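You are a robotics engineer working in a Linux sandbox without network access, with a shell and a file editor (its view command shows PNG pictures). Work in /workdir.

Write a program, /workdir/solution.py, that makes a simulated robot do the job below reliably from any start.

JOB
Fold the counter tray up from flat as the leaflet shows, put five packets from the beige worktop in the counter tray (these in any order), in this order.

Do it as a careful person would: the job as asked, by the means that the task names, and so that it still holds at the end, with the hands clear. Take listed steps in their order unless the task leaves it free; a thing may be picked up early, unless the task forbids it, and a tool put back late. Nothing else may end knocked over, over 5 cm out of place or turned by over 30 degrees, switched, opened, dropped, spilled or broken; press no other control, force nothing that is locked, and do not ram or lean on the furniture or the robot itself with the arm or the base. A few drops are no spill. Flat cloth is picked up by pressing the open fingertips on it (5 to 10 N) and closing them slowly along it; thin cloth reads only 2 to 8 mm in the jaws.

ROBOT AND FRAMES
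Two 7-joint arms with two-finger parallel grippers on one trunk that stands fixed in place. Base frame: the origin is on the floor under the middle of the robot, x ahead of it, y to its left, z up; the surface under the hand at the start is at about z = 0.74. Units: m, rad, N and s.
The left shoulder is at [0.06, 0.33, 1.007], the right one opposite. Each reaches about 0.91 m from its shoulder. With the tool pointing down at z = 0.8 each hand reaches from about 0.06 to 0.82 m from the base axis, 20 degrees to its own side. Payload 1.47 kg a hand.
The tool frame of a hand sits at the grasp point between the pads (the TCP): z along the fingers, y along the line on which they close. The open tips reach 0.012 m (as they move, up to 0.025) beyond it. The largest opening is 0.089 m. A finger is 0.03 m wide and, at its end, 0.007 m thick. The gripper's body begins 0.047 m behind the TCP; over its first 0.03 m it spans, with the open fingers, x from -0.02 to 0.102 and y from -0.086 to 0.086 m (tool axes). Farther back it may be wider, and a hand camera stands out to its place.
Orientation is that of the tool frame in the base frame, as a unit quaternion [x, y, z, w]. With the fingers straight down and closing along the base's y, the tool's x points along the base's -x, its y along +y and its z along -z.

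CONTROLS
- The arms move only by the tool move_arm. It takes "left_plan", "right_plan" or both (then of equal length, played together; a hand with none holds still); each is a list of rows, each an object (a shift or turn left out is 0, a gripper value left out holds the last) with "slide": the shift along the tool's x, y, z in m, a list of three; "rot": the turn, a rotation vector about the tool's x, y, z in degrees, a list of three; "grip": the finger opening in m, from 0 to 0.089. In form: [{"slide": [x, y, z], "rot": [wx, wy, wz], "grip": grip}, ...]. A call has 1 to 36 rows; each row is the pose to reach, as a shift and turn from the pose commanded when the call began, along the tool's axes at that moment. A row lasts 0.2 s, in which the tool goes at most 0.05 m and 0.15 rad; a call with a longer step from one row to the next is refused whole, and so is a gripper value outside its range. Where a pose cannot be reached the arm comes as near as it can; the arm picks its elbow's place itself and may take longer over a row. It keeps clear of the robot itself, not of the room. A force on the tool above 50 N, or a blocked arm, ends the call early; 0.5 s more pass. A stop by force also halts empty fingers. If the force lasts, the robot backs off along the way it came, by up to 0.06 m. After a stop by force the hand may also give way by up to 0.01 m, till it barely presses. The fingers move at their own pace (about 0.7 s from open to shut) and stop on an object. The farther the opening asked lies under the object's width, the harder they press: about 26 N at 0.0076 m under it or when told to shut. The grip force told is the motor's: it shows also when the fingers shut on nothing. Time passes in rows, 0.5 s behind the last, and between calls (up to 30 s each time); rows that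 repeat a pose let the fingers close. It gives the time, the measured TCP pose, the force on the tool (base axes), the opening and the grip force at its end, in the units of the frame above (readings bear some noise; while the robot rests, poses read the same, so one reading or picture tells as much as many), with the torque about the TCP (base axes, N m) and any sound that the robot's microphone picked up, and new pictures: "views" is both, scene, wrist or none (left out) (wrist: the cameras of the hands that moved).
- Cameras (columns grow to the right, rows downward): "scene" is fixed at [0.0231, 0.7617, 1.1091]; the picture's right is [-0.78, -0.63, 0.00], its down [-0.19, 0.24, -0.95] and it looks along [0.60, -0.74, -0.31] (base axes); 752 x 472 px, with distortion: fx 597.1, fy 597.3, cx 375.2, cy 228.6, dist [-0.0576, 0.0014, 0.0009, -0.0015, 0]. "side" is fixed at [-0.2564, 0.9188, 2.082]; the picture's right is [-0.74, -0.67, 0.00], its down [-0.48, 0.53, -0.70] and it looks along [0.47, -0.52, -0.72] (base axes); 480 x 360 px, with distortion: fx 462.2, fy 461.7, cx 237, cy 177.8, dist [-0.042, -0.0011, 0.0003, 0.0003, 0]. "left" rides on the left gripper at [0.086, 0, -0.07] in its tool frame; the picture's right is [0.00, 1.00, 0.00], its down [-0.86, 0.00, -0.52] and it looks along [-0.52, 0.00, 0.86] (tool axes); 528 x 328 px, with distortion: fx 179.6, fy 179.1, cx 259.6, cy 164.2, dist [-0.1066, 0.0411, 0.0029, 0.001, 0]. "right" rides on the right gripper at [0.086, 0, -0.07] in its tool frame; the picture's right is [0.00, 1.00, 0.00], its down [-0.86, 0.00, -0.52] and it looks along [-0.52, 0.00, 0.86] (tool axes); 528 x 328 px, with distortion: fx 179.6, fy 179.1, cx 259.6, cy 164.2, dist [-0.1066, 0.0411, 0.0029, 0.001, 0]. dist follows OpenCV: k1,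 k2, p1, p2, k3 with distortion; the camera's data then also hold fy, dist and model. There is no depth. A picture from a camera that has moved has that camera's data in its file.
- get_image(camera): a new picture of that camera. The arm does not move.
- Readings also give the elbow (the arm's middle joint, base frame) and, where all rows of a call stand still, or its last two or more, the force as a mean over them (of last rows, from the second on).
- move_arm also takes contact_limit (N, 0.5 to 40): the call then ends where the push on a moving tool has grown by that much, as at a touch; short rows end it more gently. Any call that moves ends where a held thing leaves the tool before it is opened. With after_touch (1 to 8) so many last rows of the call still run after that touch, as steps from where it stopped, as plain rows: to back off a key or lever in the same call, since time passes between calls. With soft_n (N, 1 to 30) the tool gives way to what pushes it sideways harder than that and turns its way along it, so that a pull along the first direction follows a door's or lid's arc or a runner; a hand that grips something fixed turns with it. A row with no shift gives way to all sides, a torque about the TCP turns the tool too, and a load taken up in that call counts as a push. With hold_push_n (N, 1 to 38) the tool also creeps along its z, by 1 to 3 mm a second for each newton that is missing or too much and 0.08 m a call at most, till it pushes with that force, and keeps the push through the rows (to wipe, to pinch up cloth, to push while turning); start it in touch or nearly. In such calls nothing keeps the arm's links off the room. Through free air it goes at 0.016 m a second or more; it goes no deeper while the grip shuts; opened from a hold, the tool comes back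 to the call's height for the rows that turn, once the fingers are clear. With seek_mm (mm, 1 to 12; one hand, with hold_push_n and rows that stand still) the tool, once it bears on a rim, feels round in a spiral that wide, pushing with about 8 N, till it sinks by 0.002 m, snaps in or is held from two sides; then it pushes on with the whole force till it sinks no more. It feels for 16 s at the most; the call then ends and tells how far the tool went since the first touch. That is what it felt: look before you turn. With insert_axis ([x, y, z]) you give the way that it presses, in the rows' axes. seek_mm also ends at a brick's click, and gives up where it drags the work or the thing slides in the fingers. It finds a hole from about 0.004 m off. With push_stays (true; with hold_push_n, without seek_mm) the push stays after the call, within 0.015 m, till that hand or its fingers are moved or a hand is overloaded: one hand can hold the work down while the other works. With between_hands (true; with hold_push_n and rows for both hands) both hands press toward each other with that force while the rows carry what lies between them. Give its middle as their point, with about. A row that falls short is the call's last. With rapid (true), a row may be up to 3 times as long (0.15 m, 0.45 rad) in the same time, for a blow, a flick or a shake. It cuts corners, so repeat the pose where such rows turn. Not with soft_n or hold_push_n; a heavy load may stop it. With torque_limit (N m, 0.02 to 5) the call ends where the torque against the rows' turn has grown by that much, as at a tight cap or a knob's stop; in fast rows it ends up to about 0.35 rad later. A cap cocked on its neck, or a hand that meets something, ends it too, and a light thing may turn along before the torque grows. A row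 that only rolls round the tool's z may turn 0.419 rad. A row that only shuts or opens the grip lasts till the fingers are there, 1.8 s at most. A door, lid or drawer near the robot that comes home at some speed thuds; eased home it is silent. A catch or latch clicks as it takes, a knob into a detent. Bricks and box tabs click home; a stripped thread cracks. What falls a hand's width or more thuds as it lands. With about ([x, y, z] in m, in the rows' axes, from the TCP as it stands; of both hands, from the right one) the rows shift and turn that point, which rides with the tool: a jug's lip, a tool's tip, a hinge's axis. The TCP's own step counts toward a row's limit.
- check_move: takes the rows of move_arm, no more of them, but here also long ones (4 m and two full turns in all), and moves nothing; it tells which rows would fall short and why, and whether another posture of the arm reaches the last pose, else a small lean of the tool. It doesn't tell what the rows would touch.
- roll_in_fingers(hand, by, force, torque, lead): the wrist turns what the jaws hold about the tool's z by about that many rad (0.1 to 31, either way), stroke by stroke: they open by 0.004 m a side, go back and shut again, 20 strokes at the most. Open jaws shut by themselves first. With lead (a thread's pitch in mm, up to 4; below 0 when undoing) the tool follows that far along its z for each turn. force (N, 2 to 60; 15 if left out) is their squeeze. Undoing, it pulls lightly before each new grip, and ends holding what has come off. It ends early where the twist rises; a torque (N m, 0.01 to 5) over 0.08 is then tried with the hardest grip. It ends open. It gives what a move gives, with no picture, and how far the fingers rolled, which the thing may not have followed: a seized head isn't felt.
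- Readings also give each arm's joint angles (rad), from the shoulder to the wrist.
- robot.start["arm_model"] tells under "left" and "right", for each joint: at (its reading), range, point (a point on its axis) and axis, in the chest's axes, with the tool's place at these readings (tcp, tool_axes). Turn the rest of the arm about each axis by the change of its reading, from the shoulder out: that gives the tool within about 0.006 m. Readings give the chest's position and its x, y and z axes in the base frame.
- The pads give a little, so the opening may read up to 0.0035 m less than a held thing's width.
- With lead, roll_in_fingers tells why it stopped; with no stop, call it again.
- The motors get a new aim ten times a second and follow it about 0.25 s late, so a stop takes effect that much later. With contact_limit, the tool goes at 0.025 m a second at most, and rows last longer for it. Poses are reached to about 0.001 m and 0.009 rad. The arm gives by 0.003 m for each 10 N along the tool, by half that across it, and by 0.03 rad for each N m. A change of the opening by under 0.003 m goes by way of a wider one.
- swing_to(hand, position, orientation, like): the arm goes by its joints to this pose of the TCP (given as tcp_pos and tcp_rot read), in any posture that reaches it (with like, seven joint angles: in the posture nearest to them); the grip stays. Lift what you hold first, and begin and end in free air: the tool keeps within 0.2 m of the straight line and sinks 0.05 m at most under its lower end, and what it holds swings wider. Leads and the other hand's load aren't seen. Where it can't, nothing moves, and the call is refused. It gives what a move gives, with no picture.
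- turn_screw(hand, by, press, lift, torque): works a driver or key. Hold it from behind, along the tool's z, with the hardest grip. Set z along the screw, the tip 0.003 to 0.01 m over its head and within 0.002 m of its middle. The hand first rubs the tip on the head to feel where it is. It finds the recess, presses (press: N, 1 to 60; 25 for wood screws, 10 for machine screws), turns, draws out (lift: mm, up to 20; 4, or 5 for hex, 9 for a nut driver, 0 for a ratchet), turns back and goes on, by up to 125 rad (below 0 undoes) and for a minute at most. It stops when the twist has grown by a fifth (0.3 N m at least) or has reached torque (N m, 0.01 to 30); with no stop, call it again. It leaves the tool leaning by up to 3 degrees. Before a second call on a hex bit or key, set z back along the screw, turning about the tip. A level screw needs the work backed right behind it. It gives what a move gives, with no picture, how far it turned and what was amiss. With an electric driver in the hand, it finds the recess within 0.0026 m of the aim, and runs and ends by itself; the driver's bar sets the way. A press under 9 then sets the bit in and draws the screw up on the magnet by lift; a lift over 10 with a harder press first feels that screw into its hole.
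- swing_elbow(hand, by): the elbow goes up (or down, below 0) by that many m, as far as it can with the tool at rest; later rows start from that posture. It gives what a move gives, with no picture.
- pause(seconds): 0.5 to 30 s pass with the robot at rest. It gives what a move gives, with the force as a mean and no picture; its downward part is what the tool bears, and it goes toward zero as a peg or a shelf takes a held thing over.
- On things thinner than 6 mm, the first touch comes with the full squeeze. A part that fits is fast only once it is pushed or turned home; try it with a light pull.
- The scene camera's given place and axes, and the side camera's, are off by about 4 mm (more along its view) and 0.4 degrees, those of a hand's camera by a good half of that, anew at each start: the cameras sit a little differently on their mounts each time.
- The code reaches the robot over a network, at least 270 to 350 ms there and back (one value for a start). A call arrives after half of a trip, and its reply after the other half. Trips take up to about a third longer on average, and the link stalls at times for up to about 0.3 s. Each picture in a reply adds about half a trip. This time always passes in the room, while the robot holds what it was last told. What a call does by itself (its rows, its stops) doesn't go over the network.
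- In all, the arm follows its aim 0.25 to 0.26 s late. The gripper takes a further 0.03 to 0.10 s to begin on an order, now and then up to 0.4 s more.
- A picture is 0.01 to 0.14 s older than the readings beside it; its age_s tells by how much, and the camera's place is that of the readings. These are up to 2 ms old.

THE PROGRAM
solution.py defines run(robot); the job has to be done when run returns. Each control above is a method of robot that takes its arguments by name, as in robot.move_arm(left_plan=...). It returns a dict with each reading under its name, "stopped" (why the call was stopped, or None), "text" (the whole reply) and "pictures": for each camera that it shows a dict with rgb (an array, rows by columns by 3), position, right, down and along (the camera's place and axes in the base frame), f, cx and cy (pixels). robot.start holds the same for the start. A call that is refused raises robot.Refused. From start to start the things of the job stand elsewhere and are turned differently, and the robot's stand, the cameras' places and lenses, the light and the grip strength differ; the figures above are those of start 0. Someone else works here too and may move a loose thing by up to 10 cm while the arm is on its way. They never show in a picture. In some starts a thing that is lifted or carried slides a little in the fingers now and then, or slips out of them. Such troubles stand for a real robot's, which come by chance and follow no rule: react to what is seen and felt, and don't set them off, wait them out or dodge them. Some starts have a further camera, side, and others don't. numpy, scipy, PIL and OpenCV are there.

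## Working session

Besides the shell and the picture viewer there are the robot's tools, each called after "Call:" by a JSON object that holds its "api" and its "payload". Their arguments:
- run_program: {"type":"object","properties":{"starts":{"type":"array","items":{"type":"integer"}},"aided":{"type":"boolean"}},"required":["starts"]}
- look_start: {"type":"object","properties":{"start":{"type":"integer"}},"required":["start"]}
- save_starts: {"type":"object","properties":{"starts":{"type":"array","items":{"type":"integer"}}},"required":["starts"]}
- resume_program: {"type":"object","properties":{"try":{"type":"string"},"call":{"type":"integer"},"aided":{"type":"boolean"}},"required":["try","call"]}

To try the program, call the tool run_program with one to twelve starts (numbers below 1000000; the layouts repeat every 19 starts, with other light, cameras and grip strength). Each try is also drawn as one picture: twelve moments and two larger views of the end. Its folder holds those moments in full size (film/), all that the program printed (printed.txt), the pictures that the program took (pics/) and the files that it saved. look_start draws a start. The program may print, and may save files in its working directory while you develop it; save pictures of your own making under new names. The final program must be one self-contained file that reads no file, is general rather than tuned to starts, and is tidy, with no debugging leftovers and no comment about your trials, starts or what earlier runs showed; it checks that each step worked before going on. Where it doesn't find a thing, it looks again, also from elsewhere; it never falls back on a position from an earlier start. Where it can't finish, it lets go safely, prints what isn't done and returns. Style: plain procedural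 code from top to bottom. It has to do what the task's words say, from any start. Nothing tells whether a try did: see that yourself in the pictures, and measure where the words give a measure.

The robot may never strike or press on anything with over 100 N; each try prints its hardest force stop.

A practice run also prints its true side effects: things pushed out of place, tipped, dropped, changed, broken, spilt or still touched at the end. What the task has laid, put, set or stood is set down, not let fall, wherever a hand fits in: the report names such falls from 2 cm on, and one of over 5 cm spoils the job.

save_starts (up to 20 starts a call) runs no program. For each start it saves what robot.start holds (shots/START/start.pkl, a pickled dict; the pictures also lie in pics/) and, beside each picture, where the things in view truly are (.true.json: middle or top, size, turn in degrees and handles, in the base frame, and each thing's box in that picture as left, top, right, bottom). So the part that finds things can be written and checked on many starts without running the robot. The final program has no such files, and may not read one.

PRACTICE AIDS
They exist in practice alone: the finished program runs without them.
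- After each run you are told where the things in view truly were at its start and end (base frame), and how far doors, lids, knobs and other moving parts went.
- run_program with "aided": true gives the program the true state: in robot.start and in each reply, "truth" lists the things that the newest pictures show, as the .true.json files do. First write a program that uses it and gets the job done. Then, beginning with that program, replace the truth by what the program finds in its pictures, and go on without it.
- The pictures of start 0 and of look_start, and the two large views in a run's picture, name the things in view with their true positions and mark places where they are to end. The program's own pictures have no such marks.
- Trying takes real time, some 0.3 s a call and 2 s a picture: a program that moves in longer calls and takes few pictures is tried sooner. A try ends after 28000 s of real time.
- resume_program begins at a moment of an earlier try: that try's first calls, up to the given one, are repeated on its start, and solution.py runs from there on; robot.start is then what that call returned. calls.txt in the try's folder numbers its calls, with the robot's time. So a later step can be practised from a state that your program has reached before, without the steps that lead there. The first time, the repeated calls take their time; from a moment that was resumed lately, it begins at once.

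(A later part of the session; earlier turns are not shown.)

Call:
{"api": "run_program", "payload": {"starts": [410,411,412,413,414,415,416,417,418], "aided": false}}

```text
start 410: the program ran to its end; ended at 788 s after 379 calls; force stops 0; side effects: none; picture: runs/161_start410/film.png
truly, at the start (base frame, m): counter tray middle [0.554, -0.014, 0.741], turned -92.0 degrees; packet middle [0.694, 0.257, 0.76], turned -98.0 degrees; counter tray inside top [0.558, -0.014, 0.743], turned -92.0 degrees; packet middle [0.473, 0.312, 0.76], turned -98.0 degrees; packet middle [0.447, -0.35, 0.76], turned -110.0 degrees; packet middle [0.69, -0.397, 0.76], turned -114.0 degrees; packet middle [0.385, 0.299, 0.76], turned -92.0 degrees; counter tray left front ear middle [0.457, 0.173, 0.741], turned to 0.0 degrees (shut 90.0, open 0.0); counter tray left inner wall middle [0.56, 0.225, 0.741], turned to 0.0 degrees (shut 90.0, open 0.0); counter tray left wall top middle [0.56, 0.195, 0.741], turned to 0.0 degrees (shut 90.0, open 0.0); counter tray left outer wall middle [0.559, 0.166, 0.741], turned to 0.0 degrees (shut 90.0, open 0.0); counter tray right front ear middle [0.447, -0.196, 0.741], turned to 0.0 degrees (shut 90.0, open 0.0); counter tray left back ear middle [0.661, 0.167, 0.741], turned to 0.0 degrees (shut 90.0, open 0.0); counter tray right outer wall middle [0.548, -0.194, 0.741], turned to 0.0 degrees (shut 90.0, open 0.0); counter tray front wall middle [0.45, -0.011, 0.741], turned to 0.0 degrees (shut 90.0, open 0.0); counter tray right wall top middle [0.548, -0.224, 0.741], turned to 0.0 degrees (shut 90.0, open 0.0)
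truly, at the end (base frame, m): counter tray middle [0.491, 0.002, 0.741], turned -100.0 degrees; packet middle [0.456, -0.039, 0.763], turned -10.0 degrees; counter tray inside top [0.495, 0.001, 0.743], turned -100.0 degrees; packet middle [0.536, 0.093, 0.763], turned 170.0 degrees; packet middle [0.521, -0.005, 0.763], turned 169.0 degrees; packet middle [0.475, 0.053, 0.763], turned 170.0 degrees; packet middle [0.506, -0.098, 0.763], turned -11.0 degrees; counter tray left wall top middle [0.518, 0.15, 0.794], turned to 94.4 degrees (shut 90.0, open 0.0); counter tray right wall top middle [0.465, -0.146, 0.794], turned to 91.7 degrees (shut 90.0, open 0.0); counter tray left outer wall middle [0.519, 0.153, 0.768], turned to 89.5 degrees (shut 90.0, open 0.0); counter tray right outer wall middle [0.464, -0.149, 0.768], turned to 89.5 degrees (shut 90.0, open 0.0); counter tray left inner wall middle [0.517, 0.146, 0.768], turned to 84.9 degrees (shut 90.0, open 0.0); counter tray right inner wall middle [0.465, -0.142, 0.768], turned to 87.5 degrees (shut 90.0, open 0.0); counter tray left front ear middle [0.475, 0.157, 0.769], turned to 89.6 degrees (shut 90.0, open 0.0); counter tray left back ear middle [0.56, 0.142, 0.767], turned to 89.6 degrees (shut 90.0, open 0.0); counter tray right front ear middle [0.421, -0.138, 0.769], turned to 89.6 degrees (shut 90.0, open 0.0)
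truly, parts that move: counter tray left front ear turns from 90 (shut) to 0 (open) degrees: 0 at the start, -23.6 to 149.2 on the way, 89.6 at the end; counter tray left inner wall turns from 90 (shut) to 0 (open) degrees: 0 at the start, 0 to 111 on the way, 84.9 at the end; counter tray left wall top turns from 90 (shut) to 0 (open) degrees: 0 at the start, 0 to 98.1 on the way, 94.4 at the end; counter tray left outer wall turns from 90 (shut) to 0 (open) degrees: 0 at the start, 0 to 92.1 on the way, 89.5 at the end; counter tray right front ear turns from 90 (shut) to 0 (open) degrees: 0 at the start, -23.6 to 149.4 on the way, 89.6 at the end; counter tray left back ear turns from 90 (shut) to 0 (open) degrees: 0 at the start, -25.9 to 152.8 on the way, 89.6 at the end; counter tray right outer wall turns from 90 (shut) to 0 (open) degrees: 0 at the start, 0 to 90.6 on the way, 89.5 at the end; counter tray front wall turns from 90 (shut) to 0 (open) degrees: 0 at the start, 0 to 146.2 on the way, 86.1 at the end
The tray is folded and locked, and five packets lie in it.

start 411: the program ran to its end; ended at 858 s after 408 calls; force stops 0; side effects: none; picture: runs/161_start411/film.png
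truly, at the start (base frame, m): counter tray middle [0.617, 0.003, 0.741], turned -95.0 degrees; packet middle [0.504, 0.363, 0.76], turned -77.0 degrees; counter tray inside top [0.621, 0.002, 0.743], turned -95.0 degrees; packet middle [0.715, -0.289, 0.76], turned -120.0 degrees; packet middle [0.499, -0.338, 0.76], turned -122.0 degrees; packet middle [0.433, 0.334, 0.76], turned -91.0 degrees; packet middle [0.768, 0.327, 0.76], turned -49.0 degrees; counter tray left front ear middle [0.531, 0.195, 0.741], turned to 0.0 degrees (shut 90.0, open 0.0); counter tray right front ear middle [0.499, -0.172, 0.741], turned to 0.0 degrees (shut 90.0, open 0.0); counter tray left inner wall middle [0.637, 0.241, 0.741], turned to 0.0 degrees (shut 90.0, open 0.0); counter tray left wall top middle [0.635, 0.212, 0.741], turned to 0.0 degrees (shut 90.0, open 0.0); counter tray left outer wall middle [0.632, 0.182, 0.741], turned to 0.0 degrees (shut 90.0, open 0.0); counter tray right outer wall middle [0.601, -0.177, 0.741], turned to 0.0 degrees (shut 90.0, open 0.0); counter tray right wall top middle [0.598, -0.206, 0.741], turned to 0.0 degrees (shut 90.0, open 0.0); counter tray right inner wall middle [0.596, -0.236, 0.741], turned to 0.0 degrees (shut 90.0, open 0.0); counter tray front wall middle [0.514, 0.012, 0.741], turned to 0.0 degrees (shut 90.0, open 0.0)
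truly, at the end (base frame, m): counter tray middle [0.523, -0.024, 0.741], turned -107.0 degrees; packet middle [0.521, -0.125, 0.763], turned -18.0 degrees; counter tray inside top [0.527, -0.025, 0.743], turned -107.0 degrees; packet middle [0.484, -0.063, 0.763], turned -17.0 degrees; packet middle [0.552, -0.036, 0.763], turned 162.0 degrees; packet middle [0.51, 0.028, 0.763], turned 162.0 degrees; packet middle [0.584, 0.055, 0.763], turned 163.0 degrees; counter tray left wall top middle [0.567, 0.119, 0.794], turned to 93.6 degrees (shut 90.0, open 0.0); counter tray right wall top middle [0.478, -0.168, 0.794], turned to 94.8 degrees (shut 90.0, open 0.0); counter tray left outer wall middle [0.568, 0.123, 0.768], turned to 89.5 degrees (shut 90.0, open 0.0); counter tray right outer wall middle [0.477, -0.171, 0.768], turned to 89.5 degrees (shut 90.0, open 0.0); counter tray left inner wall middle [0.566, 0.116, 0.768], turned to 85.6 degrees (shut 90.0, open 0.0); counter tray right inner wall middle [0.48, -0.164, 0.768], turned to 84.4 degrees (shut 90.0, open 0.0); counter tray left front ear middle [0.526, 0.132, 0.769], turned to 89.6 degrees (shut 90.0, open 0.0); counter tray left back ear middle [0.608, 0.107, 0.767], turned to 89.6 degrees (shut 90.0, open 0.0); counter tray right back ear middle [0.519, -0.18, 0.767], turned to 89.6 degrees (shut 90.0, open 0.0)
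truly, parts that move: counter tray left front ear turns from 90 (shut) to 0 (open) degrees: 0 at the start, -14.7 to 150 on the way, 89.6 at the end; counter tray right front ear turns from 90 (shut) to 0 (open) degrees: 0 at the start, -14.7 to 148.6 on the way, 89.6 at the end; counter tray left inner wall turns from 90 (shut) to 0 (open) degrees: 0 at the start, 0 to 108.9 on the way, 85.6 at the end; counter tray left wall top turns from 90 (shut) to 0 (open) degrees: 0 at the start, 0 to 98.9 on the way, 93.6 at the end; counter tray left outer wall turns from 90 (shut) to 0 (open) degrees: 0 at the start, -0.1 to 93 on the way, 89.5 at the end; counter tray right outer wall turns from 90 (shut) to 0 (open) degrees: 0 at the start, 0 to 90.5 on the way, 89.5 at the end; counter tray right wall top turns from 90 (shut) to 0 (open) degrees: 0 at the start, 0 to 99 on the way, 94.8 at the end; counter tray right inner wall turns from 90 (shut) to 0 (open) degrees: 0 at the start, 0 to 108.9 on the way, 84.4 at the end
The tray is folded and locked, and five packets lie in it.

start 412: the program ran to its end; ended at 833 s after 419 calls; force stops 0; side effects: none; picture: runs/161_start412/film.png
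truly, at the start (base frame, m): counter tray middle [0.585, 0.008, 0.741], turned -91.0 degrees; packet middle [0.463, 0.286, 0.76], turned -81.0 degrees; counter tray inside top [0.589, 0.008, 0.743], turned -91.0 degrees; packet middle [0.654, -0.437, 0.76], turned -61.0 degrees; packet middle [0.458, -0.302, 0.76], turned -79.0 degrees; packet middle [0.541, 0.342, 0.76], turned -91.0 degrees; packet middle [0.735, 0.294, 0.76], turned -80.0 degrees; counter tray right front ear middle [0.48, -0.174, 0.741], turned to 0.0 degrees (shut 90.0, open 0.0); counter tray right inner wall middle [0.58, -0.231, 0.741], turned to 0.0 degrees (shut 90.0, open 0.0); counter tray right wall top middle [0.581, -0.202, 0.741], turned to 0.0 degrees (shut 90.0, open 0.0); counter tray right outer wall middle [0.581, -0.172, 0.741], turned to 0.0 degrees (shut 90.0, open 0.0); counter tray left front ear middle [0.487, 0.194, 0.741], turned to 0.0 degrees (shut 90.0, open 0.0); counter tray right back ear middle [0.683, -0.178, 0.741], turned to 0.0 degrees (shut 90.0, open 0.0); counter tray front wall middle [0.482, 0.01, 0.741], turned to 0.0 degrees (shut 90.0, open 0.0); counter tray left wall top middle [0.589, 0.218, 0.741], turned to 0.0 degrees (shut 90.0, open 0.0); counter tray left outer wall middle [0.589, 0.188, 0.741], turned to 0.0 degrees (shut 90.0, open 0.0)
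truly, at the end (base frame, m): counter tray middle [0.518, 0.036, 0.741], turned -79.0 degrees; packet middle [0.529, 0.135, 0.763], turned -169.0 degrees; counter tray inside top [0.522, 0.037, 0.743], turned -79.0 degrees; packet middle [0.483, 0.077, 0.763], turned -169.0 degrees; packet middle [0.546, 0.042, 0.763], turned -169.0 degrees; packet middle [0.498, -0.016, 0.763], turned 12.0 degrees; packet middle [0.564, -0.054, 0.763], turned 12.0 degrees; counter tray right wall top middle [0.547, -0.112, 0.794], turned to 94.3 degrees (shut 90.0, open 0.0); counter tray left wall top middle [0.49, 0.183, 0.794], turned to 93.6 degrees (shut 90.0, open 0.0); counter tray right outer wall middle [0.547, -0.115, 0.768], turned to 89.5 degrees (shut 90.0, open 0.0); counter tray left outer wall middle [0.489, 0.187, 0.768], turned to 89.5 degrees (shut 90.0, open 0.0); counter tray right inner wall middle [0.546, -0.108, 0.768], turned to 84.9 degrees (shut 90.0, open 0.0); counter tray left inner wall middle [0.49, 0.18, 0.768], turned to 85.6 degrees (shut 90.0, open 0.0); counter tray right front ear middle [0.504, -0.12, 0.769], turned to 89.6 degrees (shut 90.0, open 0.0); counter tray right back ear middle [0.589, -0.103, 0.767], turned to 89.6 degrees (shut 90.0, open 0.0); counter tray left back ear middle [0.531, 0.191, 0.767], turned to 89.6 degrees (shut 90.0, open 0.0)
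truly, parts that move: counter tray right front ear turns from 90 (shut) to 0 (open) degrees: 0 at the start, -25.7 to 151.7 on the way, 89.6 at the end; counter tray right inner wall turns from 90 (shut) to 0 (open) degrees: 0 at the start, 0 to 108.6 on the way, 84.9 at the end; counter tray right wall top turns from 90 (shut) to 0 (open) degrees: 0 at the start, 0 to 98.9 on the way, 94.3 at the end; counter tray right outer wall turns from 90 (shut) to 0 (open) degrees: 0 at the start, 0 to 90.5 on the way, 89.5 at the end; counter tray left front ear turns from 90 (shut) to 0 (open) degrees: 0 at the start, -25.7 to 146.6 on the way, 89.6 at the end; counter tray right back ear turns from 90 (shut) to 0 (open) degrees: 0 at the start, -25.6 to 155.5 on the way, 89.6 at the end; counter tray front wall turns from 90 (shut) to 0 (open) degrees: 0 at the start, 0 to 146.9 on the way, 86.4 at the end; counter tray left wall top turns from 90 (shut) to 0 (open) degrees: 0 at the start, 0 to 98.5 on the way, 93.6 at the end
The tray is folded and locked, and five packets lie in it.

start 413: the program ran to its end; ended at 899 s after 429 calls; force stops 0; side effects: none; picture: runs/161_start413/film.png
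truly, at the start (base frame, m): counter tray middle [0.482, 0.109, 0.741], turned -89.0 degrees; packet middle [0.669, 0.262, 0.76], turned -88.0 degrees; counter tray inside top [0.486, 0.109, 0.743], turned -89.0 degrees; packet middle [0.52, 0.41, 0.76], turned -94.0 degrees; packet middle [0.458, -0.247, 0.76], turned -70.0 degrees; packet middle [0.593, -0.199, 0.76], turned -125.0 degrees; packet middle [0.441, 0.436, 0.76], turned -73.0 degrees; counter tray right wall top middle [0.485, -0.101, 0.741], turned to 0.0 degrees (shut 90.0, open 0.0); counter tray right outer wall middle [0.485, -0.071, 0.741], turned to 0.0 degrees (shut 90.0, open 0.0); counter tray right back ear middle [0.587, -0.073, 0.741], turned to 0.0 degrees (shut 90.0, open 0.0); counter tray right inner wall middle [0.486, -0.13, 0.741], turned to 0.0 degrees (shut 90.0, open 0.0); counter tray right front ear middle [0.383, -0.077, 0.741], turned to 0.0 degrees (shut 90.0, open 0.0); counter tray left front ear middle [0.376, 0.291, 0.741], turned to 0.0 degrees (shut 90.0, open 0.0); counter tray back wall middle [0.585, 0.111, 0.741], turned to 0.0 degrees (shut 90.0, open 0.0); counter tray left outer wall middle [0.478, 0.289, 0.741], turned to 0.0 degrees (shut 90.0, open 0.0); counter tray left wall top middle [0.478, 0.319, 0.741], turned to 0.0 degrees (shut 90.0, open 0.0)
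truly, at the end (base frame, m): counter tray middle [0.469, 0.054, 0.741], turned -79.0 degrees; packet middle [0.515, -0.034, 0.763], turned 11.0 degrees; counter tray inside top [0.473, 0.054, 0.743], turned -79.0 degrees; packet middle [0.45, 0.001, 0.763], turned 11.0 degrees; packet middle [0.478, 0.152, 0.763], turned -168.0 degrees; packet middle [0.434, 0.097, 0.763], turned -169.0 degrees; packet middle [0.495, 0.059, 0.763], turned -169.0 degrees; counter tray right wall top middle [0.498, -0.094, 0.794], turned to 94.8 degrees (shut 90.0, open 0.0); counter tray left wall top middle [0.44, 0.201, 0.794], turned to 94.0 degrees (shut 90.0, open 0.0); counter tray right outer wall middle [0.499, -0.097, 0.768], turned to 89.5 degrees (shut 90.0, open 0.0); counter tray left outer wall middle [0.439, 0.204, 0.768], turned to 89.5 degrees (shut 90.0, open 0.0); counter tray right inner wall middle [0.498, -0.09, 0.768], turned to 84.4 degrees (shut 90.0, open 0.0); counter tray right front ear middle [0.455, -0.102, 0.769], turned to 89.6 degrees (shut 90.0, open 0.0); counter tray right back ear middle [0.541, -0.085, 0.769], turned to 89.6 degrees (shut 90.0, open 0.0); counter tray left inner wall middle [0.44, 0.197, 0.768], turned to 85.3 degrees (shut 90.0, open 0.0); counter tray left back ear middle [0.482, 0.209, 0.769], turned to 89.6 degrees (shut 90.0, open 0.0)
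truly, parts that move: counter tray right wall top turns from 90 (shut) to 0 (open) degrees: 0 at the start, 0 to 98 on the way, 94.8 at the end; counter tray right outer wall turns from 90 (shut) to 0 (open) degrees: 0 at the start, 0 to 90.5 on the way, 89.5 at the end; counter tray right back ear turns from 90 (shut) to 0 (open) degrees: 0 at the start, -27.8 to 155.1 on the way, 89.6 at the end; counter tray right inner wall turns from 90 (shut) to 0 (open) degrees: 0 at the start, 0 to 108 on the way, 84.4 at the end; counter tray right front ear turns from 90 (shut) to 0 (open) degrees: 0 at the start, -20.2 to 153.3 on the way, 89.6 at the end; counter tray left front ear turns from 90 (shut) to 0 (open) degrees: 0 at the start, -20.2 to 148.3 on the way, 89.6 at the end; counter tray back wall turns from 90 (shut) to 0 (open) degrees: 0 at the start, 0 to 148.2 on the way, 86.6 at the end; counter tray left outer wall turns from 90 (shut) to 0 (open) degrees: 0 at the start, 0 to 92.1 on the way, 89.5 at the end
The tray is folded and locked, and five packets lie in it.

start 414: the program ran to its end; ended at 790 s after 365 calls; force stops 0; side effects: none; picture: runs/161_start414/film.png
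truly, at the start (base frame, m): counter tray middle [0.566, -0.051, 0.741], turned -108.0 degrees; packet middle [0.517, 0.245, 0.76], turned -67.0 degrees; counter tray inside top [0.569, -0.052, 0.743], turned -108.0 degrees; packet middle [0.675, -0.35, 0.76], turned -97.0 degrees; packet middle [0.739, 0.286, 0.76], turned -84.0 degrees; packet middle [0.607, 0.275, 0.76], turned -97.0 degrees; packet middle [0.576, -0.496, 0.76], turned -110.0 degrees; counter tray right front ear middle [0.412, -0.195, 0.741], turned to 0.0 degrees (shut 90.0, open 0.0); counter tray right outer wall middle [0.51, -0.222, 0.741], turned to 0.0 degrees (shut 90.0, open 0.0); counter tray right wall top middle [0.501, -0.25, 0.741], turned to 0.0 degrees (shut 90.0, open 0.0); counter tray right inner wall middle [0.492, -0.278, 0.741], turned to 0.0 degrees (shut 90.0, open 0.0); counter tray left front ear middle [0.525, 0.156, 0.741], turned to 0.0 degrees (shut 90.0, open 0.0); counter tray front wall middle [0.467, -0.019, 0.741], turned to 0.0 degrees (shut 90.0, open 0.0); counter tray right back ear middle [0.606, -0.257, 0.741], turned to 0.0 degrees (shut 90.0, open 0.0); counter tray left outer wall middle [0.621, 0.121, 0.741], turned to 0.0 degrees (shut 90.0, open 0.0); counter tray left wall top middle [0.63, 0.149, 0.741], turned to 0.0 degrees (shut 90.0, open 0.0)
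truly, at the end (base frame, m): counter tray middle [0.556, -0.034, 0.741], turned -96.0 degrees; packet middle [0.533, 0.016, 0.763], turned 174.0 degrees; counter tray inside top [0.56, -0.034, 0.743], turned -96.0 degrees; packet middle [0.596, 0.059, 0.763], turned 173.0 degrees; packet middle [0.526, -0.078, 0.763], turned -6.0 degrees; packet middle [0.585, -0.038, 0.763], turned 174.0 degrees; packet middle [0.574, -0.134, 0.763], turned -6.0 degrees; counter tray left wall top middle [0.572, 0.116, 0.794], turned to 94.2 degrees (shut 90.0, open 0.0); counter tray right wall top middle [0.541, -0.183, 0.794], turned to 94.7 degrees (shut 90.0, open 0.0); counter tray left outer wall middle [0.572, 0.119, 0.768], turned to 89.5 degrees (shut 90.0, open 0.0); counter tray right outer wall middle [0.54, -0.186, 0.768], turned to 89.5 degrees (shut 90.0, open 0.0); counter tray left inner wall middle [0.572, 0.112, 0.768], turned to 85.0 degrees (shut 90.0, open 0.0); counter tray right inner wall middle [0.541, -0.179, 0.768], turned to 84.5 degrees (shut 90.0, open 0.0); counter tray left front ear middle [0.528, 0.12, 0.769], turned to 89.6 degrees (shut 90.0, open 0.0); counter tray right front ear middle [0.497, -0.178, 0.769], turned to 89.6 degrees (shut 90.0, open 0.0); counter tray left back ear middle [0.613, 0.111, 0.766], turned to 89.6 degrees (shut 90.0, open 0.0)
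truly, parts that move: counter tray right front ear turns from 90 (shut) to 0 (open) degrees: 0 at the start, -21.5 to 152.4 on the way, 89.6 at the end; counter tray right outer wall turns from 90 (shut) to 0 (open) degrees: 0 at the start, 0 to 90.6 on the way, 89.5 at the end; counter tray right wall top turns from 90 (shut) to 0 (open) degrees: 0 at the start, 0 to 99 on the way, 94.7 at the end; counter tray right inner wall turns from 90 (shut) to 0 (open) degrees: 0 at the start, 0 to 109.6 on the way, 84.5 at the end; counter tray left front ear turns from 90 (shut) to 0 (open) degrees: 0 at the start, -21.5 to 150.4 on the way, 89.6 at the end; counter tray front wall turns from 90 (shut) to 0 (open) degrees: 0 at the start, 0 to 145.4 on the way, 86.1 at the end; counter tray right back ear turns from 90 (shut) to 0 (open) degrees: 0 at the start, -26.8 to 154.1 on the way, 89.6 at the end; counter tray left outer wall turns from 90 (shut) to 0 (open) degrees: 0 at the start, 0 to 92.3 on the way, 89.5 at the end
The tray is folded and locked, and five packets lie in it.

start 415: the program ran to its end; ended at 802 s after 382 calls; force stops 0; side effects: none; picture: runs/161_start415/film.png
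truly, at the start (base frame, m): counter tray middle [0.571, -0.002, 0.741], turned -111.0 degrees; packet middle [0.373, 0.333, 0.76], turned -87.0 degrees; counter tray inside top [0.575, -0.004, 0.743], turned -111.0 degrees; packet middle [0.476, -0.366, 0.76], turned -110.0 degrees; packet middle [0.449, 0.326, 0.76], turned -100.0 degrees; packet middle [0.549, 0.314, 0.76], turned -85.0 degrees; packet middle [0.631, -0.332, 0.76], turned -69.0 degrees; counter tray right front ear middle [0.41, -0.139, 0.741], turned to 0.0 degrees (shut 90.0, open 0.0); counter tray right outer wall middle [0.507, -0.171, 0.741], turned to 0.0 degrees (shut 90.0, open 0.0); counter tray right wall top middle [0.497, -0.198, 0.741], turned to 0.0 degrees (shut 90.0, open 0.0); counter tray left front ear middle [0.541, 0.206, 0.741], turned to 0.0 degrees (shut 90.0, open 0.0); counter tray right inner wall middle [0.486, -0.226, 0.741], turned to 0.0 degrees (shut 90.0, open 0.0); counter tray front wall middle [0.474, 0.034, 0.741], turned to 0.0 degrees (shut 90.0, open 0.0); counter tray right back ear middle [0.601, -0.211, 0.741], turned to 0.0 degrees (shut 90.0, open 0.0); counter tray left outer wall middle [0.635, 0.166, 0.741], turned to 0.0 degrees (shut 90.0, open 0.0); counter tray left wall top middle [0.645, 0.194, 0.741], turned to 0.0 degrees (shut 90.0, open 0.0)
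truly, at the end (base frame, m): counter tray middle [0.496, 0.017, 0.741], turned -108.0 degrees; packet middle [0.55, 0.101, 0.763], turned 162.0 degrees; counter tray inside top [0.5, 0.016, 0.743], turned -108.0 degrees; packet middle [0.52, 0.008, 0.763], turned 162.0 degrees; packet middle [0.484, 0.072, 0.763], turned 162.0 degrees; packet middle [0.452, -0.019, 0.763], turned -18.0 degrees; packet middle [0.494, -0.083, 0.763], turned -18.0 degrees; counter tray right wall top middle [0.449, -0.125, 0.794], turned to 94.8 degrees (shut 90.0, open 0.0); counter tray left wall top middle [0.543, 0.16, 0.794], turned to 94.8 degrees (shut 90.0, open 0.0); counter tray right outer wall middle [0.448, -0.129, 0.768], turned to 89.5 degrees (shut 90.0, open 0.0); counter tray left outer wall middle [0.544, 0.163, 0.768], turned to 89.5 degrees (shut 90.0, open 0.0); counter tray right inner wall middle [0.45, -0.122, 0.768], turned to 84.4 degrees (shut 90.0, open 0.0); counter tray right front ear middle [0.407, -0.112, 0.769], turned to 89.6 degrees (shut 90.0, open 0.0); counter tray right back ear middle [0.491, -0.139, 0.769], turned to 89.6 degrees (shut 90.0, open 0.0); counter tray left inner wall middle [0.542, 0.156, 0.768], turned to 84.4 degrees (shut 90.0, open 0.0); counter tray left front ear middle [0.501, 0.174, 0.769], turned to 89.6 degrees (shut 90.0, open 0.0)
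truly, parts that move: counter tray right front ear turns from 90 (shut) to 0 (open) degrees: 0 at the start, -21 to 152.6 on the way, 89.6 at the end; counter tray right outer wall turns from 90 (shut) to 0 (open) degrees: 0 at the start, 0 to 90.5 on the way, 89.5 at the end; counter tray right wall top turns from 90 (shut) to 0 (open) degrees: 0 at the start, 0 to 99 on the way, 94.8 at the end; counter tray left front ear turns from 90 (shut) to 0 (open) degrees: 0 at the start, -21 to 147.4 on the way, 89.6 at the end; counter tray right inner wall turns from 90 (shut) to 0 (open) degrees: 0 at the start, 0 to 104.3 on the way, 84.4 at the end; counter tray front wall turns from 90 (shut) to 0 (open) degrees: 0 at the start, 0 to 145.2 on the way, 86.3 at the end; counter tray right back ear turns from 90 (shut) to 0 (open) degrees: 0 at the start, -24.5 to 155.1 on the way, 89.6 at the end; counter tray left outer wall turns from 90 (shut) to 0 (open) degrees: 0 at the start, -0.1 to 92.3 on the way, 89.5 at the end
The tray is folded and locked, and five packets lie in it.

start 416: the program ran to its end; ended at 831 s after 393 calls; force stops 0; side effects: none; picture: runs/161_start416/film.png
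truly, at the start (base frame, m): counter tray middle [0.522, -0.101, 0.741], turned -83.0 degrees; packet middle [0.662, 0.278, 0.76], turned -122.0 degrees; counter tray inside top [0.526, -0.101, 0.743], turned -83.0 degrees; packet middle [0.495, -0.452, 0.76], turned -83.0 degrees; packet middle [0.689, -0.425, 0.76], turned -98.0 degrees; packet middle [0.424, 0.224, 0.76], turned -64.0 degrees; packet middle [0.507, 0.244, 0.76], turned -77.0 degrees; counter tray left wall top middle [0.498, 0.107, 0.741], turned to 0.0 degrees (shut 90.0, open 0.0); counter tray left inner wall middle [0.494, 0.136, 0.741], turned to 0.0 degrees (shut 90.0, open 0.0); counter tray right inner wall middle [0.551, -0.339, 0.741], turned to 0.0 degrees (shut 90.0, open 0.0); counter tray left outer wall middle [0.501, 0.078, 0.741], turned to 0.0 degrees (shut 90.0, open 0.0); counter tray left front ear middle [0.4, 0.07, 0.741], turned to 0.0 degrees (shut 90.0, open 0.0); counter tray right wall top middle [0.547, -0.31, 0.741], turned to 0.0 degrees (shut 90.0, open 0.0); counter tray right outer wall middle [0.544, -0.28, 0.741], turned to 0.0 degrees (shut 90.0, open 0.0); counter tray right back ear middle [0.645, -0.272, 0.741], turned to 0.0 degrees (shut 90.0, open 0.0); counter tray right front ear middle [0.443, -0.296, 0.741], turned to 0.0 degrees (shut 90.0, open 0.0)
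truly, at the end (base frame, m): counter tray middle [0.463, -0.076, 0.741], turned -80.0 degrees; packet middle [0.474, 0.024, 0.763], turned -170.0 degrees; counter tray inside top [0.467, -0.076, 0.743], turned -80.0 degrees; packet middle [0.49, -0.071, 0.763], turned -170.0 degrees; packet middle [0.444, -0.127, 0.763], turned 10.0 degrees; packet middle [0.428, -0.033, 0.763], turned -170.0 degrees; packet middle [0.504, -0.167, 0.763], turned 10.0 degrees; counter tray left wall top middle [0.437, 0.072, 0.794], turned to 93.9 degrees (shut 90.0, open 0.0); counter tray right wall top middle [0.488, -0.224, 0.794], turned to 94.8 degrees (shut 90.0, open 0.0); counter tray left outer wall middle [0.437, 0.075, 0.768], turned to 89.5 degrees (shut 90.0, open 0.0); counter tray right outer wall middle [0.488, -0.228, 0.768], turned to 89.5 degrees (shut 90.0, open 0.0); counter tray left inner wall middle [0.438, 0.068, 0.768], turned to 85.3 degrees (shut 90.0, open 0.0); counter tray left back ear middle [0.48, 0.079, 0.769], turned to 89.6 degrees (shut 90.0, open 0.0); counter tray right inner wall middle [0.487, -0.221, 0.768], turned to 84.4 degrees (shut 90.0, open 0.0); counter tray left front ear middle [0.394, 0.064, 0.769], turned to 89.6 degrees (shut 90.0, open 0.0); counter tray right back ear middle [0.531, -0.217, 0.769], turned to 89.6 degrees (shut 90.0, open 0.0)
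truly, parts that move: counter tray left wall top turns from 90 (shut) to 0 (open) degrees: 0 at the start, 0 to 98.6 on the way, 93.9 at the end; counter tray left inner wall turns from 90 (shut) to 0 (open) degrees: 0 at the start, 0 to 108.3 on the way, 85.3 at the end; counter tray right inner wall turns from 90 (shut) to 0 (open) degrees: 0 at the start, 0 to 108.7 on the way, 84.4 at the end; counter tray left outer wall turns from 90 (shut) to 0 (open) degrees: 0 at the start, -0.1 to 92.2 on the way, 89.5 at the end; counter tray left front ear turns from 90 (shut) to 0 (open) degrees: 0 at the start, -20.5 to 148.7 on the way, 89.6 at the end; counter tray right wall top turns from 90 (shut) to 0 (open) degrees: 0 at the start, 0 to 97.9 on the way, 94.8 at the end; counter tray right outer wall turns from 90 (shut) to 0 (open) degrees: 0 at the start, 0 to 90.5 on the way, 89.5 at the end; counter tray right back ear turns from 90 (shut) to 0 (open) degrees: 0 at the start, -27.8 to 157.5 on the way, 89.6 at the end
The tray is folded and locked, and five packets lie in it.

start 417: the program ran to its end; ended at 893 s after 430 calls; force stops 0; side effects: none; picture: runs/161_start417/film.png
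truly, at the start (base frame, m): counter tray middle [0.645, 0.074, 0.741], turned -81.0 degrees; packet middle [0.513, -0.34, 0.76], turned -123.0 degrees; counter tray inside top [0.649, 0.075, 0.743], turned -81.0 degrees; packet middle [0.79, -0.3, 0.76], turned -53.0 degrees; packet middle [0.625, 0.407, 0.76], turned -96.0 degrees; packet middle [0.821, 0.397, 0.76], turned -78.0 degrees; packet middle [0.477, 0.433, 0.76], turned -96.0 degrees; counter tray right front ear middle [0.572, -0.124, 0.741], turned to 0.0 degrees (shut 90.0, open 0.0); counter tray front wall middle [0.543, 0.058, 0.741], turned to 0.0 degrees (shut 90.0, open 0.0); counter tray right outer wall middle [0.672, -0.104, 0.741], turned to 0.0 degrees (shut 90.0, open 0.0); counter tray left front ear middle [0.516, 0.241, 0.741], turned to 0.0 degrees (shut 90.0, open 0.0); counter tray right wall top middle [0.677, -0.133, 0.741], turned to 0.0 degrees (shut 90.0, open 0.0); counter tray right inner wall middle [0.681, -0.162, 0.741], turned to 0.0 degrees (shut 90.0, open 0.0); counter tray left inner wall middle [0.608, 0.31, 0.741], turned to 0.0 degrees (shut 90.0, open 0.0); counter tray left wall top middle [0.612, 0.281, 0.741], turned to 0.0 degrees (shut 90.0, open 0.0); counter tray left outer wall middle [0.617, 0.252, 0.741], turned to 0.0 degrees (shut 90.0, open 0.0)
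truly, at the end (base frame, m): counter tray middle [0.545, 0.104, 0.741], turned -88.0 degrees; packet middle [0.57, 0.2, 0.763], turned -179.0 degrees; counter tray inside top [0.549, 0.104, 0.743], turned -88.0 degrees; packet middle [0.516, 0.149, 0.763], turned -178.0 degrees; packet middle [0.518, 0.056, 0.763], turned 2.0 degrees; packet middle [0.576, 0.103, 0.763], turned -178.0 degrees; packet middle [0.574, 0.008, 0.763], turned 2.0 degrees; counter tray right wall top middle [0.549, -0.046, 0.794], turned to 92.8 degrees (shut 90.0, open 0.0); counter tray left wall top middle [0.541, 0.254, 0.794], turned to 94.7 degrees (shut 90.0, open 0.0); counter tray right outer wall middle [0.549, -0.05, 0.768], turned to 89.5 degrees (shut 90.0, open 0.0); counter tray left outer wall middle [0.541, 0.257, 0.768], turned to 89.5 degrees (shut 90.0, open 0.0); counter tray right inner wall middle [0.549, -0.043, 0.768], turned to 86.4 degrees (shut 90.0, open 0.0); counter tray left inner wall middle [0.541, 0.25, 0.768], turned to 84.5 degrees (shut 90.0, open 0.0); counter tray right front ear middle [0.506, -0.047, 0.768], turned to 89.6 degrees (shut 90.0, open 0.0); counter tray right back ear middle [0.592, -0.045, 0.768], turned to 89.6 degrees (shut 90.0, open 0.0); counter tray left back ear middle [0.584, 0.255, 0.768], turned to 89.6 degrees (shut 90.0, open 0.0)
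truly, parts that move: counter tray right front ear turns from 90 (shut) to 0 (open) degrees: 0 at the start, -27.8 to 153.7 on the way, 89.6 at the end; counter tray front wall turns from 90 (shut) to 0 (open) degrees: 0 at the start, 0 to 147.9 on the way, 88.1 at the end; counter tray right outer wall turns from 90 (shut) to 0 (open) degrees: 0 at the start, 0 to 90.6 on the way, 89.5 at the end; counter tray left front ear turns from 90 (shut) to 0 (open) degrees: 0 at the start, -27.8 to 144.2 on the way, 89.6 at the end; counter tray right wall top turns from 90 (shut) to 0 (open) degrees: 0 at the start, 0 to 99.2 on the way, 92.8 at the end; counter tray right inner wall turns from 90 (shut) to 0 (open) degrees: 0 at the start, 0 to 108.5 on the way, 86.4 at the end; counter tray left inner wall turns from 90 (shut) to 0 (open) degrees: 0 at the start, 0 to 108.9 on the way, 84.5 at the end; counter tray left wall top turns from 90 (shut) to 0 (open) degrees: 0 at the start, 0 to 98.1 on the way, 94.7 at the end
The tray is folded and locked, and five packets lie in it.

start 418: the program ran to its end; ended at 829 s after 404 calls; force stops 0; side effects: none; picture: runs/161_start418/film.png
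truly, at the start (base frame, m): counter tray middle [0.541, 0.069, 0.741], turned -105.0 degrees; packet middle [0.403, 0.381, 0.76], turned -115.0 degrees; counter tray inside top [0.545, 0.068, 0.743], turned -105.0 degrees; packet middle [0.627, 0.394, 0.76], turned -93.0 degrees; packet middle [0.685, -0.355, 0.76], turned -86.0 degrees; packet middle [0.532, -0.255, 0.76], turned -89.0 degrees; packet middle [0.523, 0.405, 0.76], turned -85.0 degrees; counter tray right wall top middle [0.486, -0.133, 0.741], turned to 0.0 degrees (shut 90.0, open 0.0); counter tray right outer wall middle [0.494, -0.104, 0.741], turned to 0.0 degrees (shut 90.0, open 0.0); counter tray right inner wall middle [0.478, -0.162, 0.741], turned to 0.0 degrees (shut 90.0, open 0.0); counter tray right front ear middle [0.395, -0.082, 0.741], turned to 0.0 degrees (shut 90.0, open 0.0); counter tray right back ear middle [0.591, -0.135, 0.741], turned to 0.0 degrees (shut 90.0, open 0.0); counter tray left front ear middle [0.491, 0.274, 0.741], turned to 0.0 degrees (shut 90.0, open 0.0); counter tray front wall middle [0.441, 0.096, 0.741], turned to 0.0 degrees (shut 90.0, open 0.0); counter tray left wall top middle [0.596, 0.272, 0.741], turned to 0.0 degrees (shut 90.0, open 0.0); counter tray left inner wall middle [0.604, 0.3, 0.741], turned to 0.0 degrees (shut 90.0, open 0.0)
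truly, at the end (base frame, m): counter tray middle [0.494, 0.057, 0.741], turned -111.0 degrees; packet middle [0.447, 0.024, 0.763], turned -21.0 degrees; counter tray inside top [0.498, 0.055, 0.743], turned -111.0 degrees; packet middle [0.552, 0.137, 0.763], turned 159.0 degrees; packet middle [0.519, 0.045, 0.763], turned 159.0 degrees; packet middle [0.485, 0.112, 0.763], turned 158.0 degrees; packet middle [0.481, -0.043, 0.763], turned -21.0 degrees; counter tray right wall top middle [0.44, -0.083, 0.794], turned to 94.2 degrees (shut 90.0, open 0.0); counter tray left wall top middle [0.549, 0.196, 0.794], turned to 93.2 degrees (shut 90.0, open 0.0); counter tray right outer wall middle [0.438, -0.087, 0.768], turned to 89.5 degrees (shut 90.0, open 0.0); counter tray left outer wall middle [0.55, 0.2, 0.768], turned to 89.5 degrees (shut 90.0, open 0.0); counter tray right inner wall middle [0.441, -0.08, 0.768], turned to 85.0 degrees (shut 90.0, open 0.0); counter tray left inner wall middle [0.547, 0.193, 0.768], turned to 86.1 degrees (shut 90.0, open 0.0); counter tray right back ear middle [0.48, -0.099, 0.769], turned to 89.6 degrees (shut 90.0, open 0.0); counter tray right front ear middle [0.4, -0.068, 0.767], turned to 89.6 degrees (shut 90.0, open 0.0); counter tray left back ear middle [0.589, 0.181, 0.769], turned to 89.6 degrees (shut 90.0, open 0.0)
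truly, parts that move: counter tray right wall top turns from 90 (shut) to 0 (open) degrees: 0 at the start, 0 to 99 on the way, 94.2 at the end; counter tray right outer wall turns from 90 (shut) to 0 (open) degrees: 0 at the start, 0 to 90.5 on the way, 89.5 at the end; counter tray right inner wall turns from 90 (shut) to 0 (open) degrees: 0 at the start, 0 to 109.6 on the way, 85 at the end; counter tray right front ear turns from 90 (shut) to 0 (open) degrees: 0 at the start, -18.6 to 154.9 on the way, 89.6 at the end; counter tray right back ear turns from 90 (shut) to 0 (open) degrees: 0 at the start, -25.8 to 156.5 on the way, 89.6 at the end; counter tray left front ear turns from 90 (shut) to 0 (open) degrees: 0 at the start, -18.6 to 147.4 on the way, 89.6 at the end; counter tray front wall turns from 90 (shut) to 0 (open) degrees: 0 at the start, 0 to 144.3 on the way, 90.1 at the end; counter tray left wall top turns from 90 (shut) to 0 (open) degrees: 0 at the start, 0 to 99 on the way, 93.2 at the end
The tray is folded and locked, and five packets lie in it.
```

```bash
cd /workdir && cmp solution.py runs/161_start418/solution.py && cmp solution.py runs/160_start400/solution.py && echo "same as run" ; grep -nE "open\(|truth|pickle|imwrite|\.save" solution.py | grep -v opened; python3 - <<'PY'
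import glob
from PIL import Image, ImageDraw
ds = sorted(glob.glob('runs/160_*')) + sorted(glob.glob('runs/161_*'))
W, H = 376, 236
sheet = Image.new('RGB', (W*5, H*4))
for i, d in enumerate(ds):
    im = Image.open(sorted(glob.glob(d + '/film/*.png'))[-1]).convert('RGB').resize((W, H))
    ImageDraw.Draw(im).text((4, 4), d[-3:], fill=(255, 255, 0))
    sheet.paste(im, (W*(i % 5), H*(i // 5)))
sheet.save('tmp/ends_160_161.png')
print(len(ds))
PY
```

```text
same as run
19
```

View /workdir/tmp/ends_160_161.png

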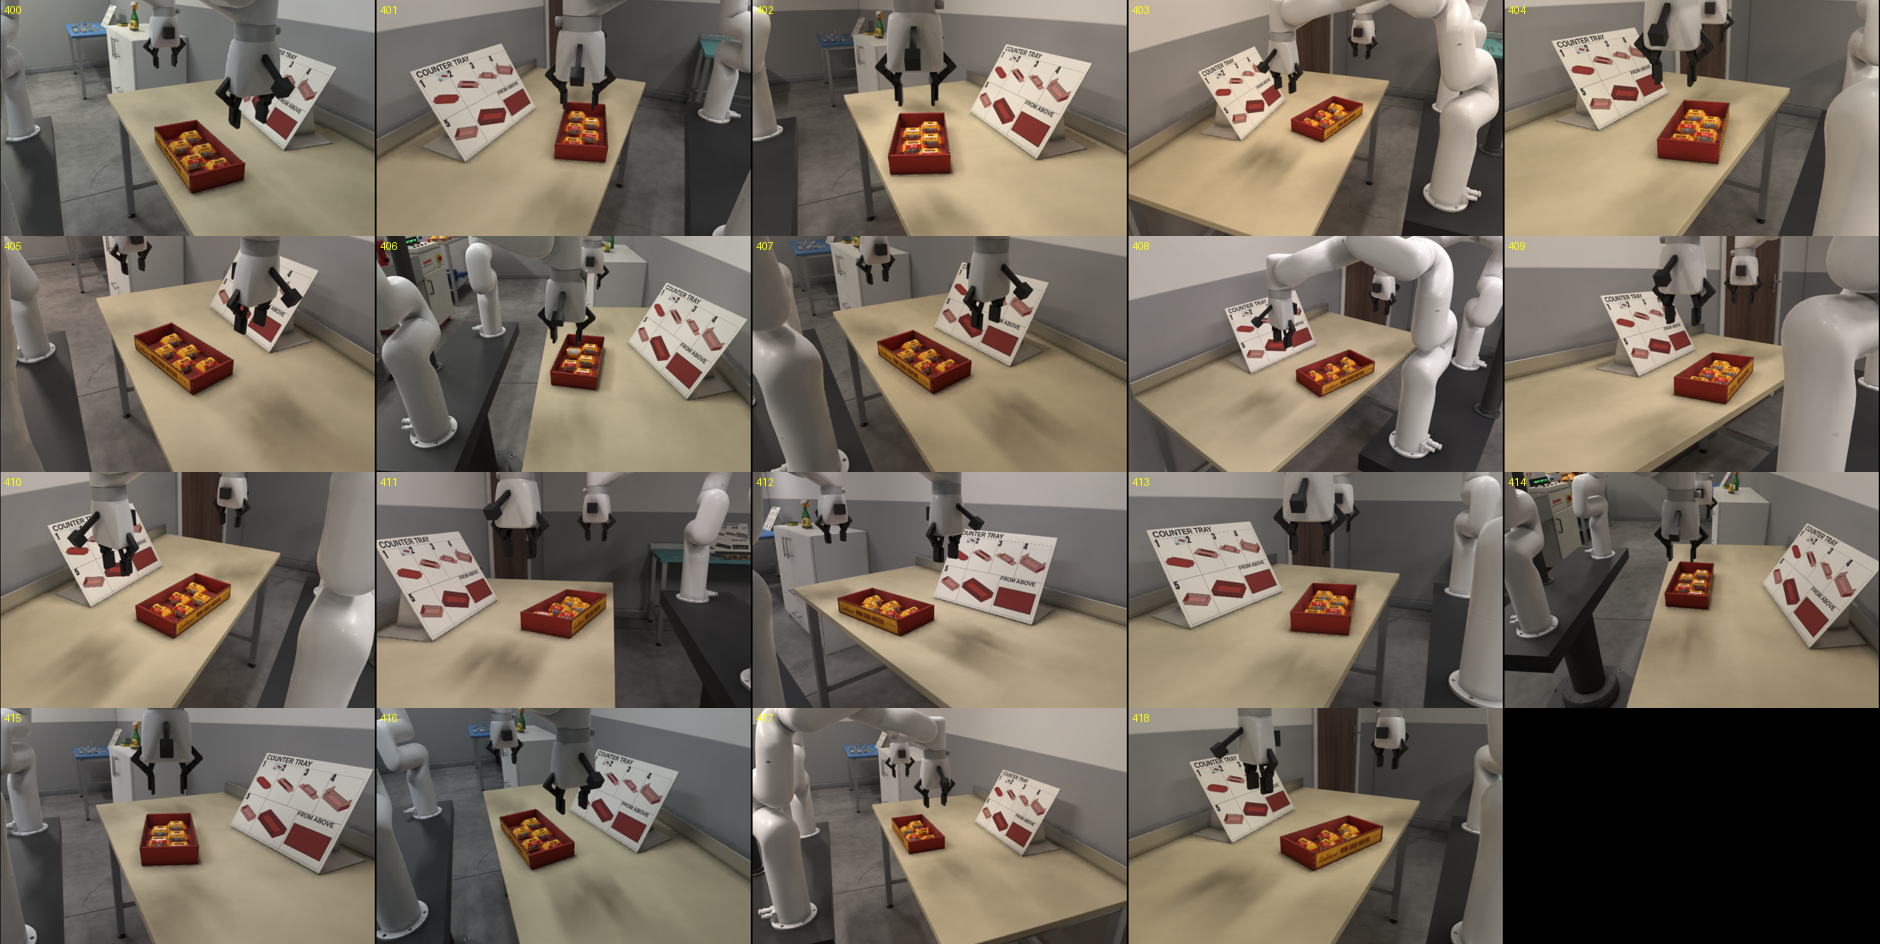

